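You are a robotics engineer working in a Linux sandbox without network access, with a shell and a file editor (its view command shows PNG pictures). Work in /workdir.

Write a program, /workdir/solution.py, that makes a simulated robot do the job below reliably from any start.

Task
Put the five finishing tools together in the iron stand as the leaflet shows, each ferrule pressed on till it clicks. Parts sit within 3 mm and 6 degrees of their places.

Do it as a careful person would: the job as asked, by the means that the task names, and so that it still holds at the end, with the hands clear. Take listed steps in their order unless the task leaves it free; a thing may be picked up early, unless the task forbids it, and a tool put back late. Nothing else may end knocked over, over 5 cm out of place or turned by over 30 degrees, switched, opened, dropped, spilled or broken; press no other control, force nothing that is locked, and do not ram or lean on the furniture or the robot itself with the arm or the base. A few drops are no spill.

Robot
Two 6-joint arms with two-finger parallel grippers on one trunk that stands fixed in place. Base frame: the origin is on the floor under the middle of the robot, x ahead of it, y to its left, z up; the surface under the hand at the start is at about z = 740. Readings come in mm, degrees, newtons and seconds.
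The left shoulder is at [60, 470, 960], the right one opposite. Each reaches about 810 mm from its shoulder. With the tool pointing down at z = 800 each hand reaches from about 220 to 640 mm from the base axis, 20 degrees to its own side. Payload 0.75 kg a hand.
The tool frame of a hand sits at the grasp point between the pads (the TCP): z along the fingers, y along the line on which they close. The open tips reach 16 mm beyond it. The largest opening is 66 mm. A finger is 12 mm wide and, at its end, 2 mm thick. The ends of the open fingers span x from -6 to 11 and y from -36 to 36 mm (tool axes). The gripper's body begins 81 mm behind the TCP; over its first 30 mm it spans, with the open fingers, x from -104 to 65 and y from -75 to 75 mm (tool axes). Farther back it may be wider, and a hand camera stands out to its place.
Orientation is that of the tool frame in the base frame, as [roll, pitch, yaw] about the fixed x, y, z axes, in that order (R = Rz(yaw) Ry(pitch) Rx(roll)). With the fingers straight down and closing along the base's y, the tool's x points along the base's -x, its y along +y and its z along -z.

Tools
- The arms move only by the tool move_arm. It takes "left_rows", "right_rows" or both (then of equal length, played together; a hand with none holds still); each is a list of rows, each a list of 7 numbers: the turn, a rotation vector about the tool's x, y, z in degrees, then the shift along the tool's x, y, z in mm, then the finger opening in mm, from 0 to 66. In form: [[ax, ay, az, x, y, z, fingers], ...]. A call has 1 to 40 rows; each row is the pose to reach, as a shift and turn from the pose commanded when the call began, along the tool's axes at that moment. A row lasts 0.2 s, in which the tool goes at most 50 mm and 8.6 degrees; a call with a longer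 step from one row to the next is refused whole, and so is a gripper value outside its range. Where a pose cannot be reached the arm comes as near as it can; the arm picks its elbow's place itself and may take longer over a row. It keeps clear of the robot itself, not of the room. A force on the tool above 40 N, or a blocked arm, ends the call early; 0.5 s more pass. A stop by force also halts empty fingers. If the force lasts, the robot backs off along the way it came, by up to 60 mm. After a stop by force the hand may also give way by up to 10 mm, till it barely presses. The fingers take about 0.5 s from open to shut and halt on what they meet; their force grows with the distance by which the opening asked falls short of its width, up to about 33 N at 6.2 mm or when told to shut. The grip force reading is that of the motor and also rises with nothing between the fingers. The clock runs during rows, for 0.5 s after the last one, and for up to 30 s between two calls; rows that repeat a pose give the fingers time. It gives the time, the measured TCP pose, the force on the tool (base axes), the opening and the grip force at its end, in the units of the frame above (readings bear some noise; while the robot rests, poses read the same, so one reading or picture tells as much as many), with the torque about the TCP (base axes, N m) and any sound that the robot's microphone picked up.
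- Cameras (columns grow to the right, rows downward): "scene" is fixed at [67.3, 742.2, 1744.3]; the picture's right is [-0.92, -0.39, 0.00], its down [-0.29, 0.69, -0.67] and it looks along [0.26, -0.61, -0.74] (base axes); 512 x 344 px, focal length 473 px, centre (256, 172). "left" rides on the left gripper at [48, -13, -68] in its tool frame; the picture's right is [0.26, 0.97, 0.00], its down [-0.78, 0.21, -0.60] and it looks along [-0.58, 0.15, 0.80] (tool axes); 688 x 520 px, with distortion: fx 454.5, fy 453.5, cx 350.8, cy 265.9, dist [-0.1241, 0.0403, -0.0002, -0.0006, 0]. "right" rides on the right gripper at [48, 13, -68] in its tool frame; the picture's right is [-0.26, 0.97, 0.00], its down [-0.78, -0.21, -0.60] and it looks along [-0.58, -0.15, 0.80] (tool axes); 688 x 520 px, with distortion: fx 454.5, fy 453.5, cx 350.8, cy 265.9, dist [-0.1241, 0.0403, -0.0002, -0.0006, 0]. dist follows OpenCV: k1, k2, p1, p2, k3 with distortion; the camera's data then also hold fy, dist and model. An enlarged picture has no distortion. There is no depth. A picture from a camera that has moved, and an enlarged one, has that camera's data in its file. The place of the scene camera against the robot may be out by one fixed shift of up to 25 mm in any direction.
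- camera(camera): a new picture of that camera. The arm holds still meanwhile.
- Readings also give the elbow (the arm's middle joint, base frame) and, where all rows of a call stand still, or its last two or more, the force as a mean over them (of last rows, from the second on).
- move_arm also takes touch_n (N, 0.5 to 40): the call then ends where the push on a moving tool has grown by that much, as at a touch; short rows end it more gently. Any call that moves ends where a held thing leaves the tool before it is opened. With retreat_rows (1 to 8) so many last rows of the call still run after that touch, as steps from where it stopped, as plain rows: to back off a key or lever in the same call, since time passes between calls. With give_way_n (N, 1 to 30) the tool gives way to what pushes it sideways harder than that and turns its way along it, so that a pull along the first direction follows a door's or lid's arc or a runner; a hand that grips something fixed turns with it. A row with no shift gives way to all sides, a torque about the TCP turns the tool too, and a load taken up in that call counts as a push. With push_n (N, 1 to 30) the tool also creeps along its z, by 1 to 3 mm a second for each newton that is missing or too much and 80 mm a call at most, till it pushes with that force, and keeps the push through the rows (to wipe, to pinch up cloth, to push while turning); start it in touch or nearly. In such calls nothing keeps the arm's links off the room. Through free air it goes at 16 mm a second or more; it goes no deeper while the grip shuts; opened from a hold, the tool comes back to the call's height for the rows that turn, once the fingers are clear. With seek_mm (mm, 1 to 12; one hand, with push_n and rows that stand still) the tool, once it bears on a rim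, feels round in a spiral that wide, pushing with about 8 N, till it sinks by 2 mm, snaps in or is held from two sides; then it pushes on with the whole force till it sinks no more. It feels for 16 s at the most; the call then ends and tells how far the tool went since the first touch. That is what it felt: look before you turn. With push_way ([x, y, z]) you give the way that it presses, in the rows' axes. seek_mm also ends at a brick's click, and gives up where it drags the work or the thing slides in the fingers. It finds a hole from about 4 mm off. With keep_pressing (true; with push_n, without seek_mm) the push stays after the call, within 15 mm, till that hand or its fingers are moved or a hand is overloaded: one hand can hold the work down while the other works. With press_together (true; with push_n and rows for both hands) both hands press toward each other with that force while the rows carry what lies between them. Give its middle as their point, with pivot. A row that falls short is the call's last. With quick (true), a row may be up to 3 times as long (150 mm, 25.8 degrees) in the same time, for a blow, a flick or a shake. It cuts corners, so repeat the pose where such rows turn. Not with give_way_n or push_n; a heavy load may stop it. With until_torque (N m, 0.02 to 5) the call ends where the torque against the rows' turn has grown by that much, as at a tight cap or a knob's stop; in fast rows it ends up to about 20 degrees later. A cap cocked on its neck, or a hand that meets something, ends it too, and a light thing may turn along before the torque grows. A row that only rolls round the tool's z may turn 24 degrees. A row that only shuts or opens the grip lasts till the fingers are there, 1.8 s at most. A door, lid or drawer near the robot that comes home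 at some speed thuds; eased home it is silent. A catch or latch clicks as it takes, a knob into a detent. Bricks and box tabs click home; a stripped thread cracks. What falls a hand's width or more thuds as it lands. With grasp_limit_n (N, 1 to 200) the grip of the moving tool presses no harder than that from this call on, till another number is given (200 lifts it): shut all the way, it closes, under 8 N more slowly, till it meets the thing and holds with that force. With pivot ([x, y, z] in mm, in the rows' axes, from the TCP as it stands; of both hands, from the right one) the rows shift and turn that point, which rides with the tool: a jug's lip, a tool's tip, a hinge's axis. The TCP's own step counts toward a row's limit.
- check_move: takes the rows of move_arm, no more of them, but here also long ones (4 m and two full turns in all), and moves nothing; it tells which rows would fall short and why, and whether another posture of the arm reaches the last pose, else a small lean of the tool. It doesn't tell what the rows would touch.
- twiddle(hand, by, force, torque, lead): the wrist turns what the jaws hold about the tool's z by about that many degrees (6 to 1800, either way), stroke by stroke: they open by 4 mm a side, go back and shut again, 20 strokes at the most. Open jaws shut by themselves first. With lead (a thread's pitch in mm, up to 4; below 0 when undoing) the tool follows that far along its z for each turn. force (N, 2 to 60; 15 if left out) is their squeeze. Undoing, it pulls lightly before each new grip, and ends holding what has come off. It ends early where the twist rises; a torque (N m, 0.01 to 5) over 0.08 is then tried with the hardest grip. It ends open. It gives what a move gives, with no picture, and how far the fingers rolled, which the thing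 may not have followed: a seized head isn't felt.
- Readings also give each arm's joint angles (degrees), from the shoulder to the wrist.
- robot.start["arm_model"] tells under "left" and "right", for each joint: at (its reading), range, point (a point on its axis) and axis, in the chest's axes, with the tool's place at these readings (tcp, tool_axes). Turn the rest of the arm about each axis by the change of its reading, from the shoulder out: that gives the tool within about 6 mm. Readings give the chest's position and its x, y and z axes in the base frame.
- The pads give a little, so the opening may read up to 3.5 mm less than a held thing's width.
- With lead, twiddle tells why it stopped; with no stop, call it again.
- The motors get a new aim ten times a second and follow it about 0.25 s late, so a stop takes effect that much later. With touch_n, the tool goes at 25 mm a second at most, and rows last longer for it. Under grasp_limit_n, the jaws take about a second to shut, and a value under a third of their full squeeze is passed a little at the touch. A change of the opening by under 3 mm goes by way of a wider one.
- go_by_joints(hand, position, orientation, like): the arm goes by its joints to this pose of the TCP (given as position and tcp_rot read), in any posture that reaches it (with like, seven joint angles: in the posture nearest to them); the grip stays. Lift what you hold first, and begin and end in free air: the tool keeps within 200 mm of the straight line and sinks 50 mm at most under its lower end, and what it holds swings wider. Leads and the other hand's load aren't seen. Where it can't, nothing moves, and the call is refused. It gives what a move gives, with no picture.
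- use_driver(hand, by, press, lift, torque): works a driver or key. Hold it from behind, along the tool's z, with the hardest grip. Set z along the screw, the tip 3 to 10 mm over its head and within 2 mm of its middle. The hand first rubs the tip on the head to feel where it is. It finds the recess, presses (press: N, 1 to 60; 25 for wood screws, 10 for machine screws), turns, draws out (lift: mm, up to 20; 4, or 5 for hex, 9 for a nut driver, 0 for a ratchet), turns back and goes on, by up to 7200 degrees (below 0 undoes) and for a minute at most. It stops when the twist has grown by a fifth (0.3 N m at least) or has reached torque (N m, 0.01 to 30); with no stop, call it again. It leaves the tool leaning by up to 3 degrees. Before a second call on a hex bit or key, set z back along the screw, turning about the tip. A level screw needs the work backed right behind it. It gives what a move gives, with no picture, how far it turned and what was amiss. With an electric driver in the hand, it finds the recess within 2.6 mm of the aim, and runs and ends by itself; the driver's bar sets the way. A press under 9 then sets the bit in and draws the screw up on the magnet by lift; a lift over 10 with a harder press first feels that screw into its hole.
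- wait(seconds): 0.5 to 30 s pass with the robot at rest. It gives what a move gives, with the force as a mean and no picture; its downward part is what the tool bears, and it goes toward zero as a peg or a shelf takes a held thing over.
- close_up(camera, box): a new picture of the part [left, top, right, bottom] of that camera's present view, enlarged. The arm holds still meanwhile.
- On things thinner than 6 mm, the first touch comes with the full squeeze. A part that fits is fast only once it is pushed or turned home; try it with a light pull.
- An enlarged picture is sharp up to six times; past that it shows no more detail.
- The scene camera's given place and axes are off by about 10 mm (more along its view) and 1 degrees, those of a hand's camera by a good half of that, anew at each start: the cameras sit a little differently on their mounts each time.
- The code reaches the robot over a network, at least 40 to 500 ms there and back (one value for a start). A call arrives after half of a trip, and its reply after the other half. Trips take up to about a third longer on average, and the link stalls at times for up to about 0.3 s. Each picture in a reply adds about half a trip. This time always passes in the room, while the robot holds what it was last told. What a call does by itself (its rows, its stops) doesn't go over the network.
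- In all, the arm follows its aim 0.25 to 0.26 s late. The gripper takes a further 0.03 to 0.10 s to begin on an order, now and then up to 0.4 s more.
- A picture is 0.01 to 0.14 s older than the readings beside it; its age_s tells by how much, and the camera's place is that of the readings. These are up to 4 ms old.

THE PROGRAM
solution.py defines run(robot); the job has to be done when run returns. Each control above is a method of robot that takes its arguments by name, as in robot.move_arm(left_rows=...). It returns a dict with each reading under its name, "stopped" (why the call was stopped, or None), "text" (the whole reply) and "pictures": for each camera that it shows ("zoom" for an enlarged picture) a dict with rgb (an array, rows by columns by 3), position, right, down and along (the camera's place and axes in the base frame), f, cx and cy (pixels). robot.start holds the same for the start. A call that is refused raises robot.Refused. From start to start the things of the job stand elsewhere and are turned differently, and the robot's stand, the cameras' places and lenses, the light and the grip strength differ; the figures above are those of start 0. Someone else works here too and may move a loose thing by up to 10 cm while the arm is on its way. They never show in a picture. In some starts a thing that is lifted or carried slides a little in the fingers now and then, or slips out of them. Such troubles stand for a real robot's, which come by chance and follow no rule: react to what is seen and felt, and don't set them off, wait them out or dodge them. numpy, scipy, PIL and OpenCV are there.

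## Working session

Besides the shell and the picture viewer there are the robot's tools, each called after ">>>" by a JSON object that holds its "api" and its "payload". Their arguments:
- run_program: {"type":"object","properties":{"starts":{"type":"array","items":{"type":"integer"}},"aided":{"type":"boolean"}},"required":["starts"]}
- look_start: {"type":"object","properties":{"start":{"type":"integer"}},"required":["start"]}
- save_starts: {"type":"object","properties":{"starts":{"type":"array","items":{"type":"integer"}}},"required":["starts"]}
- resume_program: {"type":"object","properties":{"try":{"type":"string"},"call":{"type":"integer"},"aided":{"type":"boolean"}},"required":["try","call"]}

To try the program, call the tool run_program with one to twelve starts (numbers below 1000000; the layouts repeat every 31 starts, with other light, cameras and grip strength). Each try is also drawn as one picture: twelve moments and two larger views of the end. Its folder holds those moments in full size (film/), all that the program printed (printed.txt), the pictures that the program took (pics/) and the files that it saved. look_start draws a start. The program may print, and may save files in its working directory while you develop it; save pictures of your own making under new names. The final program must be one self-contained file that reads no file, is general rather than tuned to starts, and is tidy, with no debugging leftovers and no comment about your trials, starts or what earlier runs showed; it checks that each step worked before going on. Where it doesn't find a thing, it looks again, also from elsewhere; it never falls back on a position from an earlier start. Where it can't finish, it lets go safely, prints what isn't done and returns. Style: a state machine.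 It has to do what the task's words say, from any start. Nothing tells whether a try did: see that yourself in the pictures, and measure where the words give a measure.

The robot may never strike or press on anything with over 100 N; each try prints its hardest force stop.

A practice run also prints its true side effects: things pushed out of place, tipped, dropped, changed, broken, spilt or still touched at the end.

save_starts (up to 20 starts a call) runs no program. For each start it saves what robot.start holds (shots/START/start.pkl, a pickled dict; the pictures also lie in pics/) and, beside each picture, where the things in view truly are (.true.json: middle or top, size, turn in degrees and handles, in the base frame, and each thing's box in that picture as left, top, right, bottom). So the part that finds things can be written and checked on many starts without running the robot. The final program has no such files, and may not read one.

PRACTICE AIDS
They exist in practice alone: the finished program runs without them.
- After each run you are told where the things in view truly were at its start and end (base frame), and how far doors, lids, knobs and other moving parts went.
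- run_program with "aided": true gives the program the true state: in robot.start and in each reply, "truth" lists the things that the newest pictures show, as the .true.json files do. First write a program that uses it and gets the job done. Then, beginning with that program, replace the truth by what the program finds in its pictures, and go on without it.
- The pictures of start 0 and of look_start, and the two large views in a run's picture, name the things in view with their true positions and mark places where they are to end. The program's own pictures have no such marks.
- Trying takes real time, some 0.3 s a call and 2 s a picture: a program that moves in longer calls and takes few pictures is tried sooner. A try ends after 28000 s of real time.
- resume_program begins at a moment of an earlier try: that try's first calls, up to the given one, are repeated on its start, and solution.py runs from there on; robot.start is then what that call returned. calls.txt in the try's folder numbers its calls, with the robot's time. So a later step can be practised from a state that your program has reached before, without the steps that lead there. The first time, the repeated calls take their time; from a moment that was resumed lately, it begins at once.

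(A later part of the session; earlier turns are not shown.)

```bash
cd /workdir && cat src/h_find.py
```

```text
# ---------------------------------------------------------------------------------------------------------------------
# Finding things that are not known yet
# ---------------------------------------------------------------------------------------------------------------------

COLOURS = [colour for colour, _ in TOOLS]
MAP_CORNER, MAP_SIZE = np.array([60.0, -480.0]), (780, 1100)      # 1 mm cells, rows along x
LEVELS = np.array([9, 14, 19, 24, 29, 35, 55, 77, 87, 91, 101, 119, 132, 200])
PLATFORM = 175                                                      # the robot's own platform reaches to this x
BACK = 570                                                          # up to this x no leaflet stands
WORK_AREA = np.array([[175, -400], [800, 540]])
ANYWHERE = spread((60, 60, 0), (0, 0, 10))                          # the doubt about a thing that is seen anew


def opened(mask, rows, columns=None):
    return cv2.morphologyEx(mask.view(np.uint8), cv2.MORPH_OPEN, np.ones((rows, columns or rows))).view(bool)


def closed(mask, size):
    return cv2.morphologyEx(mask.view(np.uint8), cv2.MORPH_CLOSE, np.ones((size, size))).view(bool)


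def signed_distance(mask):
    outside, inside = (cv2.distanceTransform(side.astype(np.uint8), cv2.DIST_L2, 5) for side in (~mask, mask))
    return np.minimum(outside, 500) - np.clip(inside - 1, 0, 500)


def in_work_area(points):
    return ((points[..., :2] > WORK_AREA[0]) & (points[..., :2] < WORK_AREA[1])).all(-1)


def explained(shot, grow, but=None):
    """The mask of the fingers and of all known things."""
    things = [thing for thing in [shot.fingers, *shot.things] if thing is not but and shot.may_show(thing)]
    return np.any([shot.silhouette(thing, grow) for thing in things], 0)


def rings(shot, height, radii, mask, least):
    """The centres of level rings of some radii at a height, the clearest first."""
    corners = shot.on_level(shot.picture.size * np.array([[0, 0], [0, 1], [1, 0], [1, 1]]), height)[:, :2]
    low, high = np.maximum(corners.min(0), WORK_AREA[0]), np.minimum(corners.max(0), WORK_AREA[1])
    if (high - low).min() < 30:
        return []
    x, y = np.meshgrid(*map(np.arange, low, high))
    points = np.dstack([x, y, x * 0 + TABLE + height])
    pixels = shot.pixels(points)
    valid = shot.in_view(points) & (sample(mask.view(np.uint8), pixels) > 0)
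    field = edge_field(sample(shot.picture.halved(0).tone, pixels)) * valid[..., None]
    offsets = np.stack(np.meshgrid(*[np.arange(-15.0, 16)] * 2), -1).reshape(-1, 2)
    band = sum(np.exp(-(norm(offsets) - radius) ** 2 / 1.2) for radius in radii)
    kernel = (doubled(unit(offsets)) * (band / band.sum())[:, None]).reshape(31, 31, 2)
    score = sum(cv2.filter2D(field[..., k].astype(np.float32), -1, kernel[..., k]) for k in (0, 1))
    peaks = (score > least) & (score == cv2.dilate(score, np.ones((13, 13))))
    return points[peaks][np.argsort(-score[peaks])[:8]]


def blobs(shot, mask, least, most):
    """The patches of a mask whose area lies between two values (square mm), each as its pixels."""
    count, labels, stats, _ = cv2.connectedComponentsWithStats(closed(mask, 5).view(np.uint8))
    for k in np.flatnonzero(stats[1:, cv2.CC_STAT_AREA] > least) + 1:
        pixels = np.argwhere(labels == k)[:, ::-1]
        middle = shot.on_level(pixels.mean(0), 10)
        if least < len(pixels) / shot.scale(middle) ** 2 < most and in_work_area(middle):
            yield pixels


def best_fit(fits):
    return max(filter(None, fits), key=lambda fit: fit.agreement, default=None)


def try_poses(shot, kind, poses, give, count=2, instead=None):
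    """The best fit of a kind from a few of many rough poses; give is how far off they may be, in mm."""
    scored = [(shot.roughly(kind.shape, T), k) for k, T in enumerate(poses)] if len(poses) > count else None
    chosen = [poses[k] for _, k in sorted(scored, reverse=True)[:count]] if scored else poses
    things = [Thing(kind, T) for T in chosen]
    return best_fit(shot.fit(thing, relative_doubt(shot.hand, thing) + thing.freedom * give ** 2 + spread(0.1, 0.1),
                             pinned=True, instead=instead) for thing in things)


def find_stand(shot):
    holes = rings(shot, STAND_HEIGHT - 1, [12.4], ~explained(shot, 2), 0.4)
    pairs = [(a, b) for a, b in itertools.combinations(holes, 2) if abs(norm(b - a) - 50) < 5]
    poses = [pose(rz(heading(b - a)), (*a[:2], TABLE)) @ pose(None, (-x, 0, 0))
             for a, b in pairs[:3] for x in SOCKETS[:-1]]
    fit = try_poses(shot, STAND, poses, 3, 3)
    if fit and fit.agreement > 0.6 and fit.shown > 0.55 and fit.shares["dark"] > 0.6:
        beyond = apply(fit.pose, [(x, y, STAND_HEIGHT) for x in (-150, 150) for y in (-15, 0, 15)])
        ends = [end[shot.in_view(end) & ~shot.hidden(end, [shot.fingers])] for end in (beyond[:3], beyond[3:])]
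        rims = apply(fit.pose, [(x, 0, STAND_HEIGHT) for x in (-120, 120)])
        if any(len(end) > 1 and shot.shares(shot.pixels(end))["dark"] == 0 and shot.in_view(rim)
               and shot.shares(shot.pixels(rim[None]))["dark"] for end, rim in zip(ends, rims)):
            yield fit


def lacquers(fit):
    return {colour: fit.shares[colour] * (0.5 if colour == "white" else 1) for colour in COLOURS}


def find_standing_handles(shot):
    wood = cv2.dilate((shot.painted("wood") & ~explained(shot, 2)).view(np.uint8), np.ones((7, 7))).view(bool)
    for top in rings(shot, HANDLE_LENGTH, [7.5, 3.4], wood, 0.3) if wood.any() else ():
        fit = try_poses(shot, HANDLE, [pose(None, (*top[:2], TABLE))], 1.5)
        if fit and fit.agreement > 0.58 and fit.whole > 0.5 and max(lacquers(fit).values()) > 0.13:
            yield fit


def steel(fit):
    return sum(fit.shares[name] for name in ("white", "table", "dark", "other")) > 0.85 and fit.shares["white"] > 0.12


def on_bare_table(shot, fit, share):
    """Whether the table shows round so much of a fit."""
    around = apply(fit.pose, fit.kind.shape.middle) + level(circle(fit.kind.shape.radius + 4), 0)
    around = around[shot.in_view(around) & ~shot.hidden(around, shot.poses)]
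    return shot.shares(shot.pixels(around))["table"] > share


def find_standing_ferrules(shot):
    for top in rings(shot, 13.5, [9.85, 7.7], ~explained(shot, 2), 0.27):
        fit = try_poses(shot, FERRULE, [pose(None, (*top[:2], TABLE))], 1.5)
        if fit and fit.agreement > 0.55 and fit.whole > 0.7 and steel(fit) and on_bare_table(shot, fit, 0.4):
            yield fit


def placed(shot, pixels, rests, shape, step):
    """Each of some rests, turned every so many degrees and set where a patch of the picture shows."""
    turned = [spin(2, turn) @ rest for rest in rests for turn in np.arange(0, 360, step) * DEG]
    spots = [shot.on_level((pixels.min(0) + pixels.max(0) + 2 * pixels.mean(0)) / 4, apply(T, shape.middle)[2] - TABLE)
             for T in turned]
    return [shifted(T, (*spot[:2], 0)) for T, spot in zip(turned, spots)]


def may_rest(shot, pixels, stand):
    """Whether a patch shows over the top of the stand if that is given, and otherwise on the table."""
    if stand:
        spot = shot.on_level(pixels.mean(0), STAND_HEIGHT + 10)
        return (abs(apply(inv(stand.pose), spot)[:2]) < (135, 40)).all()
    return shot.shares(cv2.convexHull(pixels)[:, 0] * 1.3 - 0.3 * pixels.mean(0))["table"] >= 0.2


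def find_heads(shot, kinds, leaning, stand=None):
    """Heads on the table or, if that is given, on the top of the stand."""
    masks = shot.painted("yellow", "wood"), shot.painted("yellow"), shot.brass
    bed = pose(None, STAND_HEIGHT * bool(stand) * UP)
    for pixels in (patch for mask in masks for patch in blobs(shot, mask & ~explained(shot, 2, stand), 170, 1700)):
        if not may_rest(shot, pixels, stand) or shot.shares(pixels)["yellow"] < 0.15:
            continue
        fits = [try_poses(shot, kind, placed(shot, pixels, bed @ kind.rests, kind.shape, 15), 3, 1 + (kind.fold == 0))
                for kind in kinds]
        if leaning and max((fit.agreement for fit in fits if fit), default=0) < 0.6:
            for kind in leaning:
                rolls = np.arange(0, 360 / kind.fold, 30) * DEG if kind.fold else [0]
                tilts = np.arange(30, 131, 20) * DEG
                rests = [bed @ resting(kind.shape, ry(tilt) @ rz(roll)) for tilt in tilts for roll in rolls]
                fits.append(try_poses(shot, kind, placed(shot, pixels, rests, kind.shape, 20), 6, 4))
        fit = best_fit(fits)
        if fit and fit.agreement > 0.55 and fit.whole > 0.7 and fit.shares["yellow"] + fit.shares["wood"] > 0.5:
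            if shot.misfit(fit.kind.shape, fit.pose) < 0.14:
                yield fit


def best_guise(shot, head, kind):
    """How a head looks most like one of a kind: in one of that kind's rests or, less likely, in any other roll."""
    T, doubt = head.pose, relative_doubt(shot.hand, head) + spread(1.2, 4)
    rolls = sorted([T, *Thing(kind, T).rolled()[1::2]], key=lambda roll: -shot.roughly(kind.shape, roll))
    fits = [(shot.fit(Thing(kind, roll), doubt, instead=head), False) for roll in rolls[:2 - head.loose]]
    for rest in spin(2, heading(T[:3, 2])) @ kind.rests[:-1] if head.loose else ():
        if abs(rest[2, 2] - T[2, 2]) < 0.3:
            shank = apply(rest, 30 * UP)
            rest = shifted(rest, shot.on_level(shot.pixels(apply(T, 30 * UP)), shank[2] - TABLE) - shank)
            fits.append((try_poses(shot, kind, [nearest_alike(kind, rest, T)], 1, instead=head), True))
    guises = [SimpleNamespace(fit=fit, at_rest=at_rest,
                              likeness=fit.agreement - 2 * shot.misfit(kind.shape, fit.pose, head) + 0.1 * at_rest)
              for fit, at_rest in fits if fit]
    return max(guises, key=lambda guise: guise.likeness, default=None)


def find_lying_handles(shot, colours):
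    for colour in colours:
        for pixels in blobs(shot, shot.painted(colour, "wood") & ~explained(shot, 2), 700, 3500):
            fit = try_poses(shot, HANDLE, placed(shot, pixels, HANDLE.rests[1:], HANDLE.shape, 8), 3)
            if fit and fit.agreement > 0.6 and fit.whole > 0.6 and fit.shares[colour] > 0.4:
                yield fit


def find_lying_ferrules(shot):
    for pixels in blobs(shot, shot.painted("white", "dark", "other") & ~explained(shot, 2), 50, 700):
        fit = try_poses(shot, FERRULE, placed(shot, pixels, FERRULE.rests[1:], FERRULE.shape, 20)[:9], 3, 3)
        if fit and fit.agreement > 0.55 and fit.whole > 0.7 and steel(fit) and on_bare_table(shot, fit, 0.5):
            yield fit


def base_line(paper, x, y):
    """How far ahead the leaflets' common base line is at each y: the line that most of their front lies on."""
    front, along = x[paper.argmax(0)][paper.any(0)], y[paper.any(0)]
    support, start, slope = max((np.exp(-((front - start - slope * along) / 4) ** 2).sum(), start, slope)
                                for slope in np.arange(-0.3, 0.31, 0.005) for start in range(530, 760, 2))
    return start + slope * y - 4 if support > 70 else y * 0 + BACK


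class Chart:
    """What else stands on the table, carved from pictures: low clutter, and the leaflets and the wall at the back."""

    def __init__(self, shots=()):
        self.clutter = np.full(MAP_SIZE, 101, np.uint8)
        paper = np.broadcast_to(np.arange(MAP_SIZE[0])[:, None] + MAP_CORNER[0] > BACK, MAP_SIZE)
        if shots:
            self.clutter, paper = self.carve(shots)
        self.clutter[:int(PLATFORM - MAP_CORNER[0])] = 101
        self.wall = signed_distance(paper)
        self.bulky = opened(self.clutter > 0, 19)
        self.blocks = []
        tall = opened((self.clutter > 20) & ~paper, 25).view(np.uint8)
        for outline in cv2.findContours(tall, cv2.RETR_EXTERNAL, cv2.CHAIN_APPROX_SIMPLE)[0]:
            middle, sizes, turn = cv2.minAreaRect(outline)
            if 0.8 * np.prod(sizes) < cv2.contourArea(outline) < 15000:
                corners = cv2.boxPoints((middle, np.subtract(sizes, 5), turn))[:, ::-1] + MAP_CORNER
                shape = Shape().solid(level(corners, TABLE), level(corners, TABLE + 25))
                self.blocks.append(Thing(Kind("block", shape), np.eye(4)))

    def clear(self, thing):
        """Small clutter where a known thing lies is that thing itself, or its shadow."""
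        near = np.zeros(MAP_SIZE, np.uint8)
        cv2.circle(near, np.rint(thing.middle[:2] - MAP_CORNER).astype(int)[::-1], 30, 1, -1)
        self.clutter[near.view(bool) & ~self.bulky] = 0

    @staticmethod
    def carve(shots):
        views = []
        for shot in shots:
            shot.hand.q, q = shot.q, shot.hand.q
            shot.settle()
            table = opened(shot.painted("table"), 3)
            marks = np.where(table, 1, np.where(shot.painted("white"), 6, 2)) * ~explained(shot, 4)
            views.append((shot, marks.astype(np.uint8)))
            shot.hand.q = q

        def marks_at(points):
            result = np.zeros(len(points), np.uint8)
            for shot, marks in views:
                some = np.flatnonzero(shot.in_view(points))
                result[some] |= sample(marks, shot.pixels(points[some]), cv2.INTER_NEAREST)
            return result

        cells = np.stack(np.mgrid[0.5:MAP_SIZE[0]:2, 0.5:MAP_SIZE[1]:2], -1) + MAP_CORNER
        ground = marks_at(level(cells.reshape(-1, 2), TABLE + 2)).reshape(cells.shape[:2])
        solid = opened(ground % 4 == 2, 3)
        heights = np.zeros(solid.shape, np.uint8)
        for top in LEVELS[LEVELS < 30]:
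            heights[solid] = top
            solid[solid] = marks_at(level(cells[solid], TABLE + top)) % 2 == 0
        paper = Chart.leaflets(ground, cells[:, 0, 0], cells[0, :, 1])
        return [layer.repeat(2, 0).repeat(2, 1) for layer in (heights, paper)]

    @staticmethod
    def leaflets(ground, x, y):
        """The cells under the leaflets and the wall: all behind the base line where no table is to be seen."""
        white = opened(closed(ground == 6, 3), 5, 21) & (np.cumsum(ground % 2, 0) > 20) & (x[:, None] > 520)
        line = base_line(white, x, y)
        table = closed(opened(ground % 2 == 1, 3), 31)
        before = (x[:, None] > line - 200) & (x[:, None] < line)
        elsewhere = ((ground > 0) & before).sum(0) > 4 * (table & before).sum(0) + 20       # past the table's end
        paper = opened((x[:, None] > line + 100 * elsewhere) & (white | ~table), 5, 11)
        return np.logical_or.accumulate(paper, 0)


# ---------------------------------------------------------------------------------------------------------------------
# The world: all that the pictures have told
# ---------------------------------------------------------------------------------------------------------------------

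class World:
    def __init__(self, robot):
        self.belief = Belief()
        self.hands = [Hand(robot, side, self.belief) for side in SHOULDERS]
        self.things = []
        self.label_evidence = 0.0
        self.chart = Chart()

    def all(self, kind, colour=None):
        return [thing for thing in self.things if thing.kind is kind and colour in (None, thing.colour)]

    @property
    def stand(self):
        return next(iter(self.all(STAND)), None)

    @property
    def stand_known(self):
        return self.stand is not None and self.label_evidence > 1.5

    def add(self, thing, doubt):
        self.things.append(thing)
        self.belief.add(thing, doubt)

    def forget(self, thing):
        self.things.remove(thing)
        self.belief.remove(thing)
        self.label_evidence *= thing.kind is not STAND

    def put(self, thing, T, give, holder=None, fitted=False):
        """Notes that a thing has been taken up, set down or fitted, at a pose that may be off by so much freedom."""
        thing.holder, thing.fitted = holder, fitted
        thing.local = inv(holder.tool()) @ T if holder else T
        thing.misses, thing.failed_grips = 0, []
        self.belief.reset(thing, thing.freedom * give ** 2)

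    def draw_chart(self, shots):
        self.chart = Chart(shots)
        for thing in self.things:
            self.chart.clear(thing)

    def anchor(self):
        """From now on the stand counts as the fixed point, and all else is in doubt against it."""
        self.belief.update(lambda: (np.zeros(6), self.stand.rows(self.belief)), np.linalg.inv(spread(0.02, 0.01)))

    def digest(self, hand, data):
        """Brings the belief up to date with a picture."""
        shot = Shot(hand, data, self.things, self.chart.blocks)
        hand.note_view()
        shot.settle()
        if hand.finger_views < 3 and not hand.load:
            hand.finger_views += bool(self.track(shot, shot.fingers))
        order = sorted(self.things, key=lambda thing: (thing.misses, thing.hits < 2, -thing.kind.shape.radius))
        shot.fits = {thing: self.track(shot, thing) for thing in order if shot.may_show(thing)}
        for thing in order:
            if thing.misses >= min(thing.hits, 2) and thing.loose:
                self.forget(thing)
        shot.settle()
        if shot.fits.get(self.stand):
            self.read_label(shot)
        return shot

    def track(self, shot, thing):
        """Finds a known thing in a picture where it was, or else near it if it fits clearly better there."""
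        doubt = 2 * relative_doubt(shot.hand, thing) + spread(0.15, 0.15)
        fit = shot.fit(thing, doubt + slack_of(thing) * 0.3 ** 2, 2)
        if thing is shot.hand.load or thing.fitted and fit and fit.shown > 0.6 and fit.count > 150:
            fit = self.follow_turn(shot, thing, fit, doubt)
        if not fit or not fit.telling:
            return None
        for give in () if thing is shot.fingers else (3.5, 7) if thing.holder else (3.5,):
            wider = None if fit.good else shot.fit(thing, doubt + slack_of(thing) * give ** 2, 2)
            if wider and wider.good and wider.agreement > fit.agreement + 0.1:
                fit = wider
        if fit.good or thing.holder and fit.agreement > 0.4:
            self.absorb(shot, thing, fit)
            return fit
        covered = thing.loose and thing.hits > 1 and fit.shares["table"] < 0.3
        plain = fit.whole > (0.3 if thing.holder else 0.6) and fit.count > 50
        thing.misses += plain and fit.agreement < 0.42 and not covered
        return None

    def follow_turn(self, shot, part, fit, doubt):
        """Where a part fits poorly, tries it swung a little between the fingers, then rolled, then swung far."""
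        stages = [(0.82, part.swung(2, 4.2), 0.6, 0.04), (0.5, part.rolled(), 1.5, 0.14),
                  (0.5, part.swung(16, 10.5), 1.5, 0.14)]
        score = lambda fit: fit.balanced if part.holder else fit.agreement
        for enough, poses, give, gain in stages:
            so_far = max(score(fit) if fit and fit.telling else 0, 0.42)
            if so_far < enough:
                wider = doubt + slack_of(part) * give ** 2
                fits = filter(None, (shot.fit(Thing(part.kind, T), wider, 2, instead=part) for T in poses))
                best = max((other for other in fits if other.telling and other.in_place), key=score, default=None)
                if best and score(best) > so_far + gain:
                    fit, part.local = best, part.local @ inv(part.pose) @ best.expected
                    self.belief.loosen(part, part.freedom * give ** 2)
        return fit

    def absorb(self, shot, thing, fit):
        """Updates the belief by a fit. What is too surprising is put down to the thing having given."""
        gives = [0, 0.2, 0.5, 1.2, 3, 7] if thing in self.things else [0]
        surprises = [fit.surprise(shot.hand, thing, slack_of(thing) * give ** 2) for give in gives]
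        k = next(k for k, surprise in enumerate(surprises) if surprise < max(18, surprises[-1] + 10))
        if gives[k]:
            self.belief.loosen(thing, thing.freedom * gives[k] ** 2)
        self.belief.update(fit.observer(shot.hand, thing), fit.information / max(surprises[k] / 12, 1))
        thing.hits, thing.misses = thing.hits + 1, 0
        if thing.loose:
            self.keep_on_table(thing)
        if thing.kind is HANDLE:
            thing.likeness = {colour: thing.likeness.get(colour, 0) + share for colour, share in lacquers(fit).items()}
            thing.colour = max(thing.likeness, key=thing.likeness.get)
        shot.settle()

    def keep_on_table(self, part):
        """No part reaches into the table."""
        corners = part.kind.shape.corners
        for _ in range(2):
            lowest = corners[(corners @ part.pose[2, :3]).argmin()]
            sunk = lambda: TABLE - apply(part.pose, lowest)[2:]
            rows = lambda: transport(part.pose[:3, :3] @ lowest)[2:3] @ part.rows(self.belief)
            if sunk() > 1:
                self.belief.update(lambda: (sunk(), rows()), np.eye(1) / 0.6 ** 2)

    def read_label(self, shot):
        """Turns the stand's frame so that the label is where it belongs."""
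        stand = self.stand
        for sign, T in ((1, stand.pose), (-1, stand.pose @ spin(2, np.pi))):
            points = apply(T, LABEL)
            facing = -unit(shot.eye - points.mean(0)) @ T[:3, 1]
            points = points[shot.in_view(points) & ~shot.hidden(points, shot.screens(stand, T))]
            if facing * shot.scale(T[:3, 3]) > 0.35 and len(points) > 15:
                light = sample(shot.picture.tone, shot.pixels(points)).mean(-1)
                beside = apply(T, LABEL + [44, 0, 0])
                beside = beside[shot.in_view(beside) & ~shot.hidden(beside, shot.screens(stand, T))]
                if len(beside) > 10:
                    contrast = np.median(light) - np.median(sample(shot.picture.tone, shot.pixels(beside)).mean(-1))
                    self.label_evidence += sign * np.clip(contrast / 25 - 1, -1, 1)
        if self.label_evidence < 0:
            stand.local, self.label_evidence = stand.local @ spin(2, np.pi), -self.label_evidence

    def identify(self, shot, head):
        """Weighs which motif a head bears and takes the likeliest. What looks like none of them is no head."""
        T = head.pose
        if shot.hidden(apply(T, level(circle(10, 12), 48)), shot.screens(head, T)).mean() > 0.3:
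            return
        guises = {kind: best_guise(shot, head, kind) for kind in HEADS.values()}
        if not all(guise and guise.fit.shown > 0.45 for guise in guises.values()):
            return
        if max(guise.fit.agreement for guise in guises.values()) < 0.45:
            if not head.close_looks and head.loose:
                self.forget(head)
            return
        for kind, guise in guises.items():
            head.likeness[kind] = head.likeness.get(kind, 0) + guise.likeness * min(shot.scale(head.middle), 6)
        head.close_looks += 1
        best = max(guises, key=lambda kind: head.likeness[kind] - min(self.claim(kind, head), 1.2 * head.close_looks))
        guise, tracked = guises[best], shot.fits[head].agreement if shot.fits.get(head) else 0.45
        if best is not head.kind or guise.fit.agreement > tracked + (-0.03 if guise.at_rest else 0.05):
            head.kind, head.local = best, head.local @ inv(T) @ guise.fit.expected
            if guise.at_rest:
                self.belief.reset(head, head.freedom + ANYWHERE)
            else:
                self.belief.loosen(head, spread(1.2, 4))
            self.absorb(shot, head, guise.fit)

    def claim(self, kind, head):
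        """How much it speaks against a motif for a head that another one seems to bear it."""
        return max((other.lead / 2 for other in self.all(kind) if other.close_looks and other is not head), default=0)

    def discover(self, shot, thorough=False):
        """Adds what a picture shows beyond the known things."""
        colours = [colour for colour in COLOURS if not self.all(HANDLE, colour)]
        heads = [kind for kind in HEADS.values() if not self.all(kind)]
        finders = [find_stand(shot) if not self.stand else (), find_standing_handles(shot),
                   find_lying_handles(shot, colours) if thorough else (),
                   find_heads(shot, HEADS.values(), heads if thorough else []), find_standing_ferrules(shot),
                   find_lying_ferrules(shot) if thorough and len(self.all(FERRULE)) < 5 else (),
                   find_heads(shot, heads, heads, self.stand) if thorough and self.stand else ()]
        for fit in itertools.chain(*finders):
            thing = Thing(fit.kind, fit.expected)
            if all(norm(other.middle - thing.middle) > 9 for other in self.things):
                self.add(thing, thing.freedom * 5 ** 2 + ANYWHERE)
                self.absorb(shot, thing, fit)
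                self.chart.clear(thing)
```

```bash
cd /workdir && cat dev/mock.py dev/inject.py dev/devlog.py build.py
```

```text
# crude stand-in for the simulator: ideal arms with noise, flat shaded pictures, toy contacts. For finding logic faults only.
import sys,os,pickle,runpy,numpy as np,cv2
G=runpy.run_path('/workdir/solution.py'); globals().update({k:v for k,v in G.items() if not k.startswith('_') and k!='run'})
L=pickle.load(open('/workdir/dev/layouts.pkl','rb'))
RGB=dict(red=(150,35,20),yellow=(170,125,10),green=(40,95,35),blue=(25,60,100),white=(175,160,135))
DROP=eval(os.environ.get('DROP','{}'))
class Mock:
    class Refused(Exception): pass
    def __init__(s,k,drops=(),moves=(),slides=()):
        s.start=pickle.load(open(f'/workdir/shots/{k}/start.pkl','rb')); s.rng=np.random.default_rng(k); s.t=0; s.held=None; s.n=0; s.drops,s.moves,s.slides=set(drops),set(moves),set(slides); s.picks=0; s.since=0
        s.arms={d:Arm(s,d) for d in SHOULDERS}; s.mount={d:inv(links(a.base,a.q)[-1])@Picture(s.start['pictures'][d]).given for d,a in s.arms.items()}; s.things=[]; s.heard=''
        for o in L[k%31]:
            n=o['name']; c=np.array(o['centre']); y=o['yaw']*DEG
            if 'stand' in n: s.things.append(Thing(STAND,pose(rz(y),[*c[:2],TABLE])))
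            elif 'handle' in n: s.things.append(Thing(HANDLE,pose(None,[*c[:2],TABLE]),n.split()[0]))
            elif n=='ferrule': s.things.append(Thing(FERRULE,pose(None,[*c[:2],TABLE])))
            elif 'head' in n:
                kd=HEADS[n.split()[0]]; s.things.append(Thing(kd,spin(2,y-np.pi/2,(*c[:2],0))@kd.rests[0]))
        while sum(t.kind is FERRULE for t in s.things)<5: s.things.append(Thing(FERRULE,pose(None,[260,300+30*len(s.things)%90,TABLE])))
        s.wall=max(615,max(t.middle[0] for t in s.things if -130<t.middle[1]<220)+35)
    def tool(s,d): return links(s.arms[d].base,s.arms[d].q)[-1]
    def reply(s,stopped=None):
        for f in s.things:
            if f.kind is FERRULE and f.clicked and not(s.held and s.held[1] is f):
                if not hasattr(f,'on'): f.on=min((u for u in s.things if u.kind is HANDLE),key=lambda u:norm(u.middle-f.middle))
                f.local=f.on.pose@pose(None,(0,0,76.6))
        s.t+=1; r=dict(time=s.t,stopped=stopped,text=s.heard); s.heard=''
        for d,a in s.arms.items():
            T=s.tool(d); r.update({f'{d}_position':T[:3,3],f'{d}_tcp_rot':Rotation.from_matrix(T[:3,:3]).as_euler('xyz',degrees=True),f'{d}_grip_width':a.width,f'{d}_ft_force':np.zeros(3),f'{d}_joint angles':np.insert(a.q*a.signs/DEG,2,0)})
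        return r
    def mouths(s,t):
        if t.kind is HANDLE: return [s.things[0].pose@pose(None,(x,0,34)) for x in SOCKETS]
        return [u.pose@pose(None,(0,0,90)) for u in s.things if u.kind is HANDLE]
    def drive(s,d,aim,noise):
        a=s.arms[d]; c=joints_for(a.base,aim)
        if not np.isfinite(c).all(): print('UNREACHABLE'); return
        c=c+sag(c)+noise*np.array([.09,.18,.3,.1,.22,.2])*DEG*s.rng.normal(size=6); old=a.q; a.q=np.clip(a.q,c-PLAY,c+PLAY)
        if s.held and s.held[0]==d:
            t=s.held[1]; T=s.tool(d)@s.held[2]; floor=TABLE-(t.kind.shape.corners@T[2,:3]).min(); fix=np.zeros(3)
            for M in s.mouths(t):
                off=(T-M)[:3,3]; was=(t.local-M)[2,3]
                if norm(off[:2])<12 and off[2]<0:
                    if was<-.05 or norm(off[:2])<{HANDLE:2.,FERRULE:.7}.get(t.kind,1.2):
                        floor=M[2,3]-t.kind.depth; fix[:2]=-off[:2]*.7
                        if t.kind is FERRULE and T[2,3]<floor-1 and not t.clicked: t.clicked=True; s.heard='heard: snap'
                    else: floor=M[2,3]
            fix[2]=max(floor-T[2,3],0)
            if fix.any(): a.q=joints_for(a.base,shifted(s.tool(d),fix))
            t.local=s.tool(d)@s.held[2]
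    def settle(s,t,fall=False):
        T=t.local
        for M in s.mouths(t):
            if norm((T-M)[:2,3])<2.5 and T[2,3]<M[2,3]:
                R=turn_onto(T[:3,2],UP)@T[:3,:3]; t.local=pose(rz(s.rng.normal()*2.5*DEG)@R,[*M[:2,3],T[2,3] if t.kind is FERRULE and not t.clicked else M[2,3]-t.kind.depth]); return
        if fall: t.local=spin(2,s.rng.uniform(0,6.3),(*s.free(t.middle[:2]),0))@t.kind.rests[1 if t.kind in(HANDLE,FERRULE) else 0]; return
        opts=[spin(2,heading(T[:3,2]) if abs(r[2,2])<.9 else 0,(*t.middle[:2],0))@r for r in t.kind.rests]; t.local=min(opts,key=lambda o:abs(o[2,2]-T[2,2]))
    def free(s,p):
        for i in range(999):
            c=p+s.rng.normal(size=2)*(30+i/4)
            if 260<c[0]<s.things[0].pose[0,3]-40 and all(u.kind.shape.distance(apply(inv(u.pose),np.r_[c,748]))>55 for u in s.things): break
        return c
    def go_by_joints(s,hand,position,orientation,like):
        a=s.arms[hand]; a.aim=pose(Rotation.from_euler('xyz',orientation,degrees=True).as_matrix(),position); s.drive(hand,a.aim,1); return s.reply()
    def move_arm(s,**k):
        (key,rows),=k.items(); d=key[:-5]; a=s.arms[d]; A=a.aim; assert len(rows)<=40
        for i,r in enumerate(rows):
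            new=A@pose(rot(np.array(r[:3])*DEG),r[3:6]); g=gap(a.aim,new); assert norm(g[:3])<50 and norm(g[3:])<8.6*DEG and 0<=r[6]<=66
            if norm(g)>1e-3: s.drive(d,new,1)
            a.aim=new; T=s.tool(d)
            if s.held and s.held[0]==d:
                s.since+=1
                if r[6]>0: t=s.held[1]; s.held=None; s.settle(t); a.width=r[6]
                elif s.since==25 and s.held[1].name in DROP and sum(u.kind is FERRULE and u.clicked for u in s.things)==5:
                    t=s.held[1]; x,y,yaw,z,k=DROP.pop(t.name); s.held=None; t.local=spin(2,(yaw-90)*DEG,(x,y,z))@t.kind.rests[k]; a.width=0; return s.reply('left the tool')
                elif s.since==25 and s.picks in s.drops: t=s.held[1]; s.held=None; s.settle(t,True); a.width=0; return s.reply('left the tool')
                elif s.since==28 and s.picks in s.slides: s.held[2]=pose(ry(.12),PINCH+[1,0,1.5])@pose(None,-PINCH)@s.held[2]
            else:
                a.width=r[6]
                for t in s.things[1:]:
                    p=apply(inv(t.pose)@T,PINCH)
                    tang=t.kind.name in HEADS and 4<p[2]<17
                    if r[6]==0 and norm(p[:2])<6 and (abs(p[2]-t.kind.grip)<8 or tang):
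                        t.local=squared(t.kind,T,t.pose); s.held=[d,t,inv(T)@t.pose]; a.width=(5.9 if tang else t.kind.width)-1.5; s.picks+=1; s.since=0; break
                    if r[6]==1 and norm(t.middle-T[:3,3])<80:
                        sv=SimpleNamespace(part=t,body=load_balls(t.kind,np.eye(4))); dp,nm,pt=Shove.contact(sv,T[None],t.pose[None])
                        if dp[0]>0: t.local=Shove.pushed(sv,t.pose[None],dp,nm,pt,unit(g[:3]*[1,1,0])[None])[0]
                    if s.picks in s.moves and r[6]<66 and norm(apply(T,[0,0,65])-t.middle)<25 and t.pose[2,3]<748 and norm(t.middle[:2]-s.things[0].middle[:2])>0: s.moves.remove(s.picks); t.local=shifted(t.local,np.r_[s.free(t.middle[:2])-t.middle[:2],0])
            B=gripper_balls(a.width); Pn=apply(T,B[:,:3])
            for t in s.things:
                if not(s.held and s.held[1] is t) and norm(t.middle-T[:3,3])<250:
                    m=(t.kind.shape.distance(apply(inv(t.pose),Pn))-B[:,3]*.7).min()
                    if m<-2.5 and norm(Pn-t.middle).min()<t.kind.shape.radius+25: print('  touch',t.name,round(m,1),'call',s.t)
        return s.reply()
    def camera(s,camera,box=None):
        D=dict(s.start['pictures'][camera]); C=s.tool(camera)@s.mount[camera]; D.update(position=C[:3,3],right=C[:3,0],down=C[:3,1],along=C[:3,2])
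        if box:
            z=688/(box[2]-box[0]); m=Picture(D).rays(np.array([box[0]+box[2],box[1]+box[3]])/2); D.pop('dist'); D.pop('fy'); D['f']*=z; D['cx'],D['cy']=np.array([344,260])-m[:2]/m[2]*D['f']
        P=Picture(D); im=np.zeros((520,688,3),np.uint8); im[:]=(145,156,124); faces=[]; I=inv(C)
        def face(X,col,order=0):
            Y=apply(I,X)
            if (Y[:,2]>.45*norm(Y)).all(): faces.append((norm(Y.mean(0))+order,P.project(Y),col))
        for y in range(-200,230,25):
            for z in range(0,250,25): face(np.array([[s.wall+.25*(z+b),y+a,TABLE+z+b] for a,b in((0,0),(26,0),(26,26),(0,26))]),(215,200,178),500)
        def skin(T,rings,col,cap=None,order=0):
            R=apply(T,np.array(rings).reshape(-1,3)).reshape(len(rings),-1,3); A=np.roll(R,-1,1)
            for i in range(len(R)-1):
                N=unit(np.cross(A[i+1]-R[i],R[i+1]-A[i]))
                for j in np.flatnonzero(((C[:3,3]-R[i])*N).sum(1)>0): face(np.array([R[i,j],A[i,j],A[i+1,j],R[i+1,j]]),tuple(np.array(col)*(.72+.22*N[j,2]+.08*N[j,0])),order)
        def tube(T,prof,col,order=0): skin(T,[level(circle(r,24),z) for r,z in prof],col,order=order)
        for t in s.things:
            T=t.pose
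            if t.kind is STAND:
                O=np.concatenate([np.linspace(a,b,8,endpoint=False) for a,b in zip(rectangle(250,48),np.roll(rectangle(250,48),-1,0))]); skin(T,[level(O,2.8),level(O,33.5),level(O*[.9,0],33.5)],(85,75,68),order=300)
                for x in SOCKETS: face(apply(T,level(circle(12.4)+[x,0],32.8)),(20,18,15),150)
                if apply(inv(T),C[:3,3])[1]<-24: face(apply(T,[[-119,-24,10],[-79,-24,10],[-79,-24,28],[-119,-24,28]]),(170,160,140),150)
            elif t.kind is HANDLE:
                lo=max(0,774-T[2,3]) if s.things[0].kind.shape.distance(apply(inv(s.things[0].pose),T[:3,3]))<0 else 0
                tube(T,[(0,lo)]+[(11.8,z) for z in np.linspace(lo,52,7)]+[(11.3,60),(10.25,67),(9.9,71),(9.9,76.6),(7.5,76.6)],RGB[t.colour],5); tube(T,[(7.5,76.6),(7.5,90),(3.37,90)],(235,178,118),1.5); tube(T,[(3.37,90),(0,90)],(70,40,20),1.5)
            elif t.kind is FERRULE: tube(T,[(7.73,0),(9.84,0),(9.84,7),(9.84,13.5)],(150,145,125)); tube(T,[(9.84,13.5),(7.73,13.5)],(235,228,200)); tube(T,[(7.73,13.5),(7.73,7),(7.73,0)],(90,88,75),2)
            else:
                gold=(205,150,40); top=max([20 if norm((T-M)[:2,3])<2 and T[2,3]<M[2,3]-19 else 0 for M in s.mouths(t)])
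                tube(T,([] if top else [(0,.25),(1.1,.25),(2.7,1.8),(2.95,3),(2.95,11),(2.95,20)])+[(6.5,20),(6.5,29),(6.5,38)],gold); fl=t.kind.shape.pieces[2]; skin(T,[*fl.reshape(3,-1,3),fl[-len(fl)//3:]*[0,0,1]],(170,120,25),order=2)
                for pc in t.kind.shape.pieces[3:]:
                    r=pc.reshape(2,-1,3); r=r if t.name not in('star','cross') else r[:,::-1]; skin(T,[r[0],r[1]],(150,105,20),order=-3)
                    if apply(inv(T),C[:3,3])[2]>51: face(apply(T,r[1][:-1] if t.name in('ring','bar','triangle') else r[1]),(235,180,60),-12)
                if t.name=='ring' and apply(inv(T),C[:3,3])[2]>51: face(apply(T,level(circle(7),51)),(140,100,20),-13)
        for sd in(1,-1):
            a,b=[r+[0,sd*s.arms[camera].width/2,0] for r in finger_rings(sd)]; skin(s.tool(camera),[*np.linspace(a,b,9),b.mean(0)+0*b],(40,32,20))
        big=cv2.resize(im,None,fx=2,fy=2)
        for _,u,col in sorted(faces,key=lambda f:-f[0]):
            if abs(u).max()<2e4: cv2.fillPoly(big,[np.round(((u+.5)*2-.5)*16).astype(np.int32)],tuple(map(float,col)),cv2.LINE_8,4)
        D['rgb']=cv2.resize(big,(688,520),interpolation=cv2.INTER_AREA); return dict(s.reply(),pictures={'zoom' if box else camera:D})
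    def close_up(s,camera,box):
        assert 0<=box[0]<box[2]<=688 and 0<=box[1]<box[3]<=520,box; return s.camera(camera,box)
if __name__=='__main__':
    k=int(sys.argv[1]); d=f'/workdir/tmp/mock{k}'; os.system(f'rm -rf {d}'); os.makedirs(d); os.chdir(d)
    M=Mock(k,*[eval(a) for a in sys.argv[2:]]); G['run'](M); S=inv(M.things[0].pose)
    print(k,'calls',M.t,' '.join(f'{t.name.split()[0]}{np.round((S@t.pose)[:3,3]).astype(int).tolist()}' for t in M.things[1:]))
# ---- practice only: lets go of each head once on its way to the stand, and logs where things truly are ----
_dropped=set(); _armed=[False]; _seen={}
_rng=[None]
_fit0=Job.fit
def _fit(j):
    if _rng[0] is None: _rng[0]=np.random.default_rng(int(abs(sum(j.robot.start['left_position']))*10)+int(open('/workdir/tmp/SEED').read()))
    _armed[0]=j.part.kind.name in HEADS and j.part.kind.name not in _dropped and len(_dropped)<5
    try: return _fit0(j)
    finally: _armed[0]=False
_fit.__name__='fit'; Job.fit=_fit
_send0=Arm.send
def _send(h,aims,opening=None):
    if _armed[0] and h.load and len(aims)<40 and len(aims)>4:
        _armed[0]=False; _dropped.add(h.load.kind.name)
        k=int(np.ceil(len(aims)*_rng[0].uniform(0.5,0.97)))
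        _send0(h,list(aims[:k])+[aims[k-1]])
        T=_J[0].world.stand.pose
        _log('INJECT',h.load.kind.name,k,len(aims),'at',h.load.middle,'stand frame',apply(inv(T),h.load.middle))
        _send0(h,[h.aim]*3,34); _send0(h,[h.aim]*2,0)
        return False
    return _send0(h,aims,opening)
Arm.send=_send
_get0=_Spy.__getattr__
def _get(s,n):
    f=_get0(s,n)
    def g(**k):
        r=f(**k)
        if n in('camera','close_up') and r.get('truth'):
            _pk.dump((_N[0],_N[1]+1,r['truth']),open('truth.pkl','ab'))
        return r
    return g
_Spy.__getattr__=_get
STEPS[2:]=[STEPS[2]+STEPS[3]]
_fe=Job.fetch_early
def _fetch(j):
    s=STEPS[2]; STEPS[2]=s[:3]
    try: return _fe(j)
    finally: STEPS[2]=s
Job.fetch_early=_fetch
# ---- development logger ----
import pickle as _pk, time as _tm, traceback as _tb, os as _os, resource as _rs
cv2.setNumThreads(1)
np.set_printoptions(precision=1,suppress=True,linewidth=200,floatmode='fixed')
_LOG=[None]; _N=[0,0,0.0]; _U=np.array([1,1,1,DEG,DEG,DEG]); _T0=[0]; _F=[None]; _CAP=float(open("/workdir/tmp/CAP").read())*60; _CALLS=3200
class _Out(BaseException): pass
def _log(*a):
    if _LOG[0] is None: _LOG[0]=open('log.txt','w')
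    print(f'[{_N[0]} t{_N[2]:.0f} c{_tm.process_time():.0f}]',*a,file=_LOG[0],flush=True)
class _P(_pk.Pickler):
    def persistent_id(s,o):
        if isinstance(o,Kind) and o.name!='fingers': return ('kind',o.name)
        if isinstance(o,type) and o.__module__==__name__: return ('class',o.__name__)
        if isinstance(o,Chart): return ('chart',0)
        if isinstance(o,Picture): return ('lens',0)
        if isinstance(o,_Spy): return ('robot',0)
class _Spy:
    def __init__(s,r): s.r=r; s.start=r.start; s.Refused=r.Refused; _T0[0]=_now()
    def __getattr__(s,n):
        def f(**k):
            _N[0]+=1
            if _N[0]>_CALLS or _now()-_T0[0]>_CAP or _os.path.exists('/workdir/tmp/STOP'): raise _Out()
            try: r=getattr(s.r,n)(**k)
            except s.Refused as e: _log('REFUSED',n,str(e)[:200]); raise
            _N[2]=r.get('time',_N[2]); _F[0]=r
            if r.get('stopped'): _log('STOPPED',str(r['stopped'])[:150])
            if 'heard' in r['text']: _log('HEARD',r['text'][r['text'].index('heard'):].split('\n')[0][:80])
            return r
        return f
def _wrap(cls,name,before=None,after=None):
    old=getattr(cls,name)
    def new(s,*a,**k):
        if before: before(s,*a,**k)
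        try: r=old(s,*a,**k)
        except Mishap as e:
            if not hasattr(e,'told'): e.told=1; _log('MISHAP',name,e)
            raise
        if after: after(s,r,*a,**k)
        return r
    new.__name__=name; setattr(cls,name,new)
def _snap(w,hand,data):
    _N[1]+=1; _os.makedirs('snap',exist_ok=True); w._before={t:t.pose for t in w.things}
    d={k:v for k,v in data.items() if k!='rgb'}; d['png']=cv2.imencode('.png',np.ascontiguousarray(data['rgb']))[1]
    with open(f'snap/{_N[1]}.pkl','wb') as f: _P(f).dump((w,hand,d))
    if getattr(w,'_chart',None)!=id(w.chart):
        w._chart=id(w.chart); np.savez_compressed('chart.npz',clutter=w.chart.clutter,wall=w.chart.wall.astype(np.float16))
def _short(t): return (t.colour or t.kind.name)[:4]+('*' if t.holder else '^' if t.fitted else '')
def _dig(w,sh,hand,data):
    _log(f' pic{_N[1]}','wide' if sh.picture.dist.any() else 'zoom',hand.side[0],' '.join(f'{_short(t)}:'+(f'{f.agreement:.2f}/{norm((t.pose-w._before[t])[:3,3]):.1f}'+(f'/b{f.shares["yellow"]+f.shares["wood"]:.2f}' if t.fitted and t.kind.name in HEADS else '') if f else 'x%d'%t.misses) for t,f in sh.fits.items() if f or t.misses or t.holder))
    del w._before
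_wrap(World,'digest',_snap,_dig)
_wrap(World,'forget',lambda w,t:_log('  forget',t.name,t.middle))
_wrap(Belief,'add',lambda b,t,c:isinstance(t,Thing) and _log('  new',t.name,t.middle,f'tilt {np.arccos(np.clip(t.pose[2,2],-1,1))/DEG:.0f}'))
_wrap(World,'identify',None,lambda w,r,sh,h:_log('  ident',h.name,h.middle,h.close_looks,'|',' '.join(f'{v:.1f}' for v in h.likeness.values())))
def _part(j): return j.part.name+str(j.part.middle) if j.part else ''
for _n in 'begin survey find_stand search choose take_out weigh_up relay fit doubt_stand seat release check mend review recover finish'.split():
    _wrap(Job,_n,lambda j,_n=_n:_log(_n.upper(),j.slot and slot_name(*j.slot) if _n in('fit','mend','take_out') else [slot_name(*s) for s in j.missing()] if _n=='search' else f'depth {j.depth():.1f}' if _n in('seat','release') else ''))
def _g(g): return f'lean {np.arccos(-g[2,2])/DEG:.0f}{"f" if g[2,0]>0 else ""} cant {np.arcsin(g[2,1])/DEG:.0f}'
_wrap(Job,'pick_up',lambda j:_log('PICK',_part(j),j.pick.hand.side,f'cost {j.pick.cost:.1f} w{j.pick.width:.0f}',_g(j.pick.grasp),'slot' if j.slot else 'FETCH'))
_wrap(Job,'shove',lambda j:_log('SHOVE',_part(j),j.pick.hand.side,f'cost {j.pick.cost:.1f}',j.pick.stroke,'->',apply(j.pick.result,j.part.kind.shape.middle)))
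_wrap(Job,'choose_turn',None,lambda j,r:_log(f'  turn cost {r:.1f}',_g(inv(j.hand.load.local)),'pinch at',apply(inv(j.hand.load.local),PINCH)))
def _off(j,s):
    o=inv(j.planned_place(*s))@j.fitted[s].pose; f=s[0].fold
    return f'{o[:3,3]} tilt {np.arccos(min(o[2,2],1))/DEG:.1f}'+(f' yaw {wrap(heading(o[:2,0]),2*np.pi/f)/DEG:.1f}' if f else '')
_wrap(Job,'fault',None,lambda j,r,s:_log('  fault',slot_name(*s),r,_off(j,s)))
_wrap(Worker,'steer',lambda j,*a:setattr(j,'_n',_N[0]),lambda j,r,T,p,w,n:n>4 and _log('  steer',f'{excess(w@j.miss(T,p)):.1f}',_N[0]-j._n,j.miss(T,p)/_U))
_wrap(Worker,'press',None,lambda j,r,T,s,t:_log(f'  press {s:.1f} went {r:.1f}',j.miss(T,j.hand.load.local[:3,3])/_U,'F',np.array(_F[0][j.hand.side+'_ft_force'])))
_wrap(Worker,'travel',None,lambda j,r,q,*a:abs(j.hand.q-q).max()>2*DEG and _log('  travel miss',(j.hand.q-q)/DEG,q/DEG))
_wrap(Worker,'grip',None,lambda j,r,*a:_log('  width',j.hand.width))
_wrap(Worker,'set_down',lambda j,T:_log('  set down',T[:3,3]))
_wrap(Job,'tools_in_the_way',None,lambda j,r,p:_log('  in the way',p.name,f'{r[0]:.1f}',[slot_name(*s) for s in r[1]]))
_wrap(Job,'work_free',None,lambda j,r,p,s:_log('  work free',p.name,p.middle,r and r.__name__))
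_J=[None]; _NU=[None]
def _nudge(h,r,change,free=True):
    j=_J[0]
    if not free and h.load and j.turn is not None and change[1] and not change[[0,2,3,4,5]].any() and sys._getframe(2).f_code.co_name=='enter':
        _log('  dip' if change[1]>0 else '  lift',(j.part.pose-j.goal())[:3,3]-j.part.kind.depth*UP)
    if _NU[0] is None: _NU[0]=open('nudges.txt','w')
    print(_N[0],h.side[0],int(free),*np.round(np.r_[h._q0,change,h.q-h._q0,h.trim]/DEG,3),file=_NU[0],flush=True)
import sys
_wrap(Arm,'nudge',lambda h,*a:setattr(h,'_q0',h.q),_nudge)
def run(robot):
    try: _J[0]=Job(_Spy(robot)); _J[0].run()
    except _Out: _log('CAPPED')
    except Exception: _log('CRASH',_tb.format_exc())
    _log('END',f'real {(_now()-_T0[0])/60:.0f} min, rss {_rs.getrusage(0).ru_maxrss/1000:.0f} MB')
# python build.py [dev]: concatenates src/*.py into solution.py; dev adds the logger
import glob,sys
text='\n\n'.join(open(f).read() for f in sorted(glob.glob('/workdir/src/*.py')))
if 'dev' in sys.argv: text+='\n\n'+open('/workdir/dev/devlog.py').read()
if 'resume' in sys.argv: text+='\n\n'+open('/workdir/dev/resume.py').read()
if 'inject' in sys.argv: text+='\n\n'+open('/workdir/dev/inject.py').read()
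open('/workdir/solution.py','w').write(text)
```

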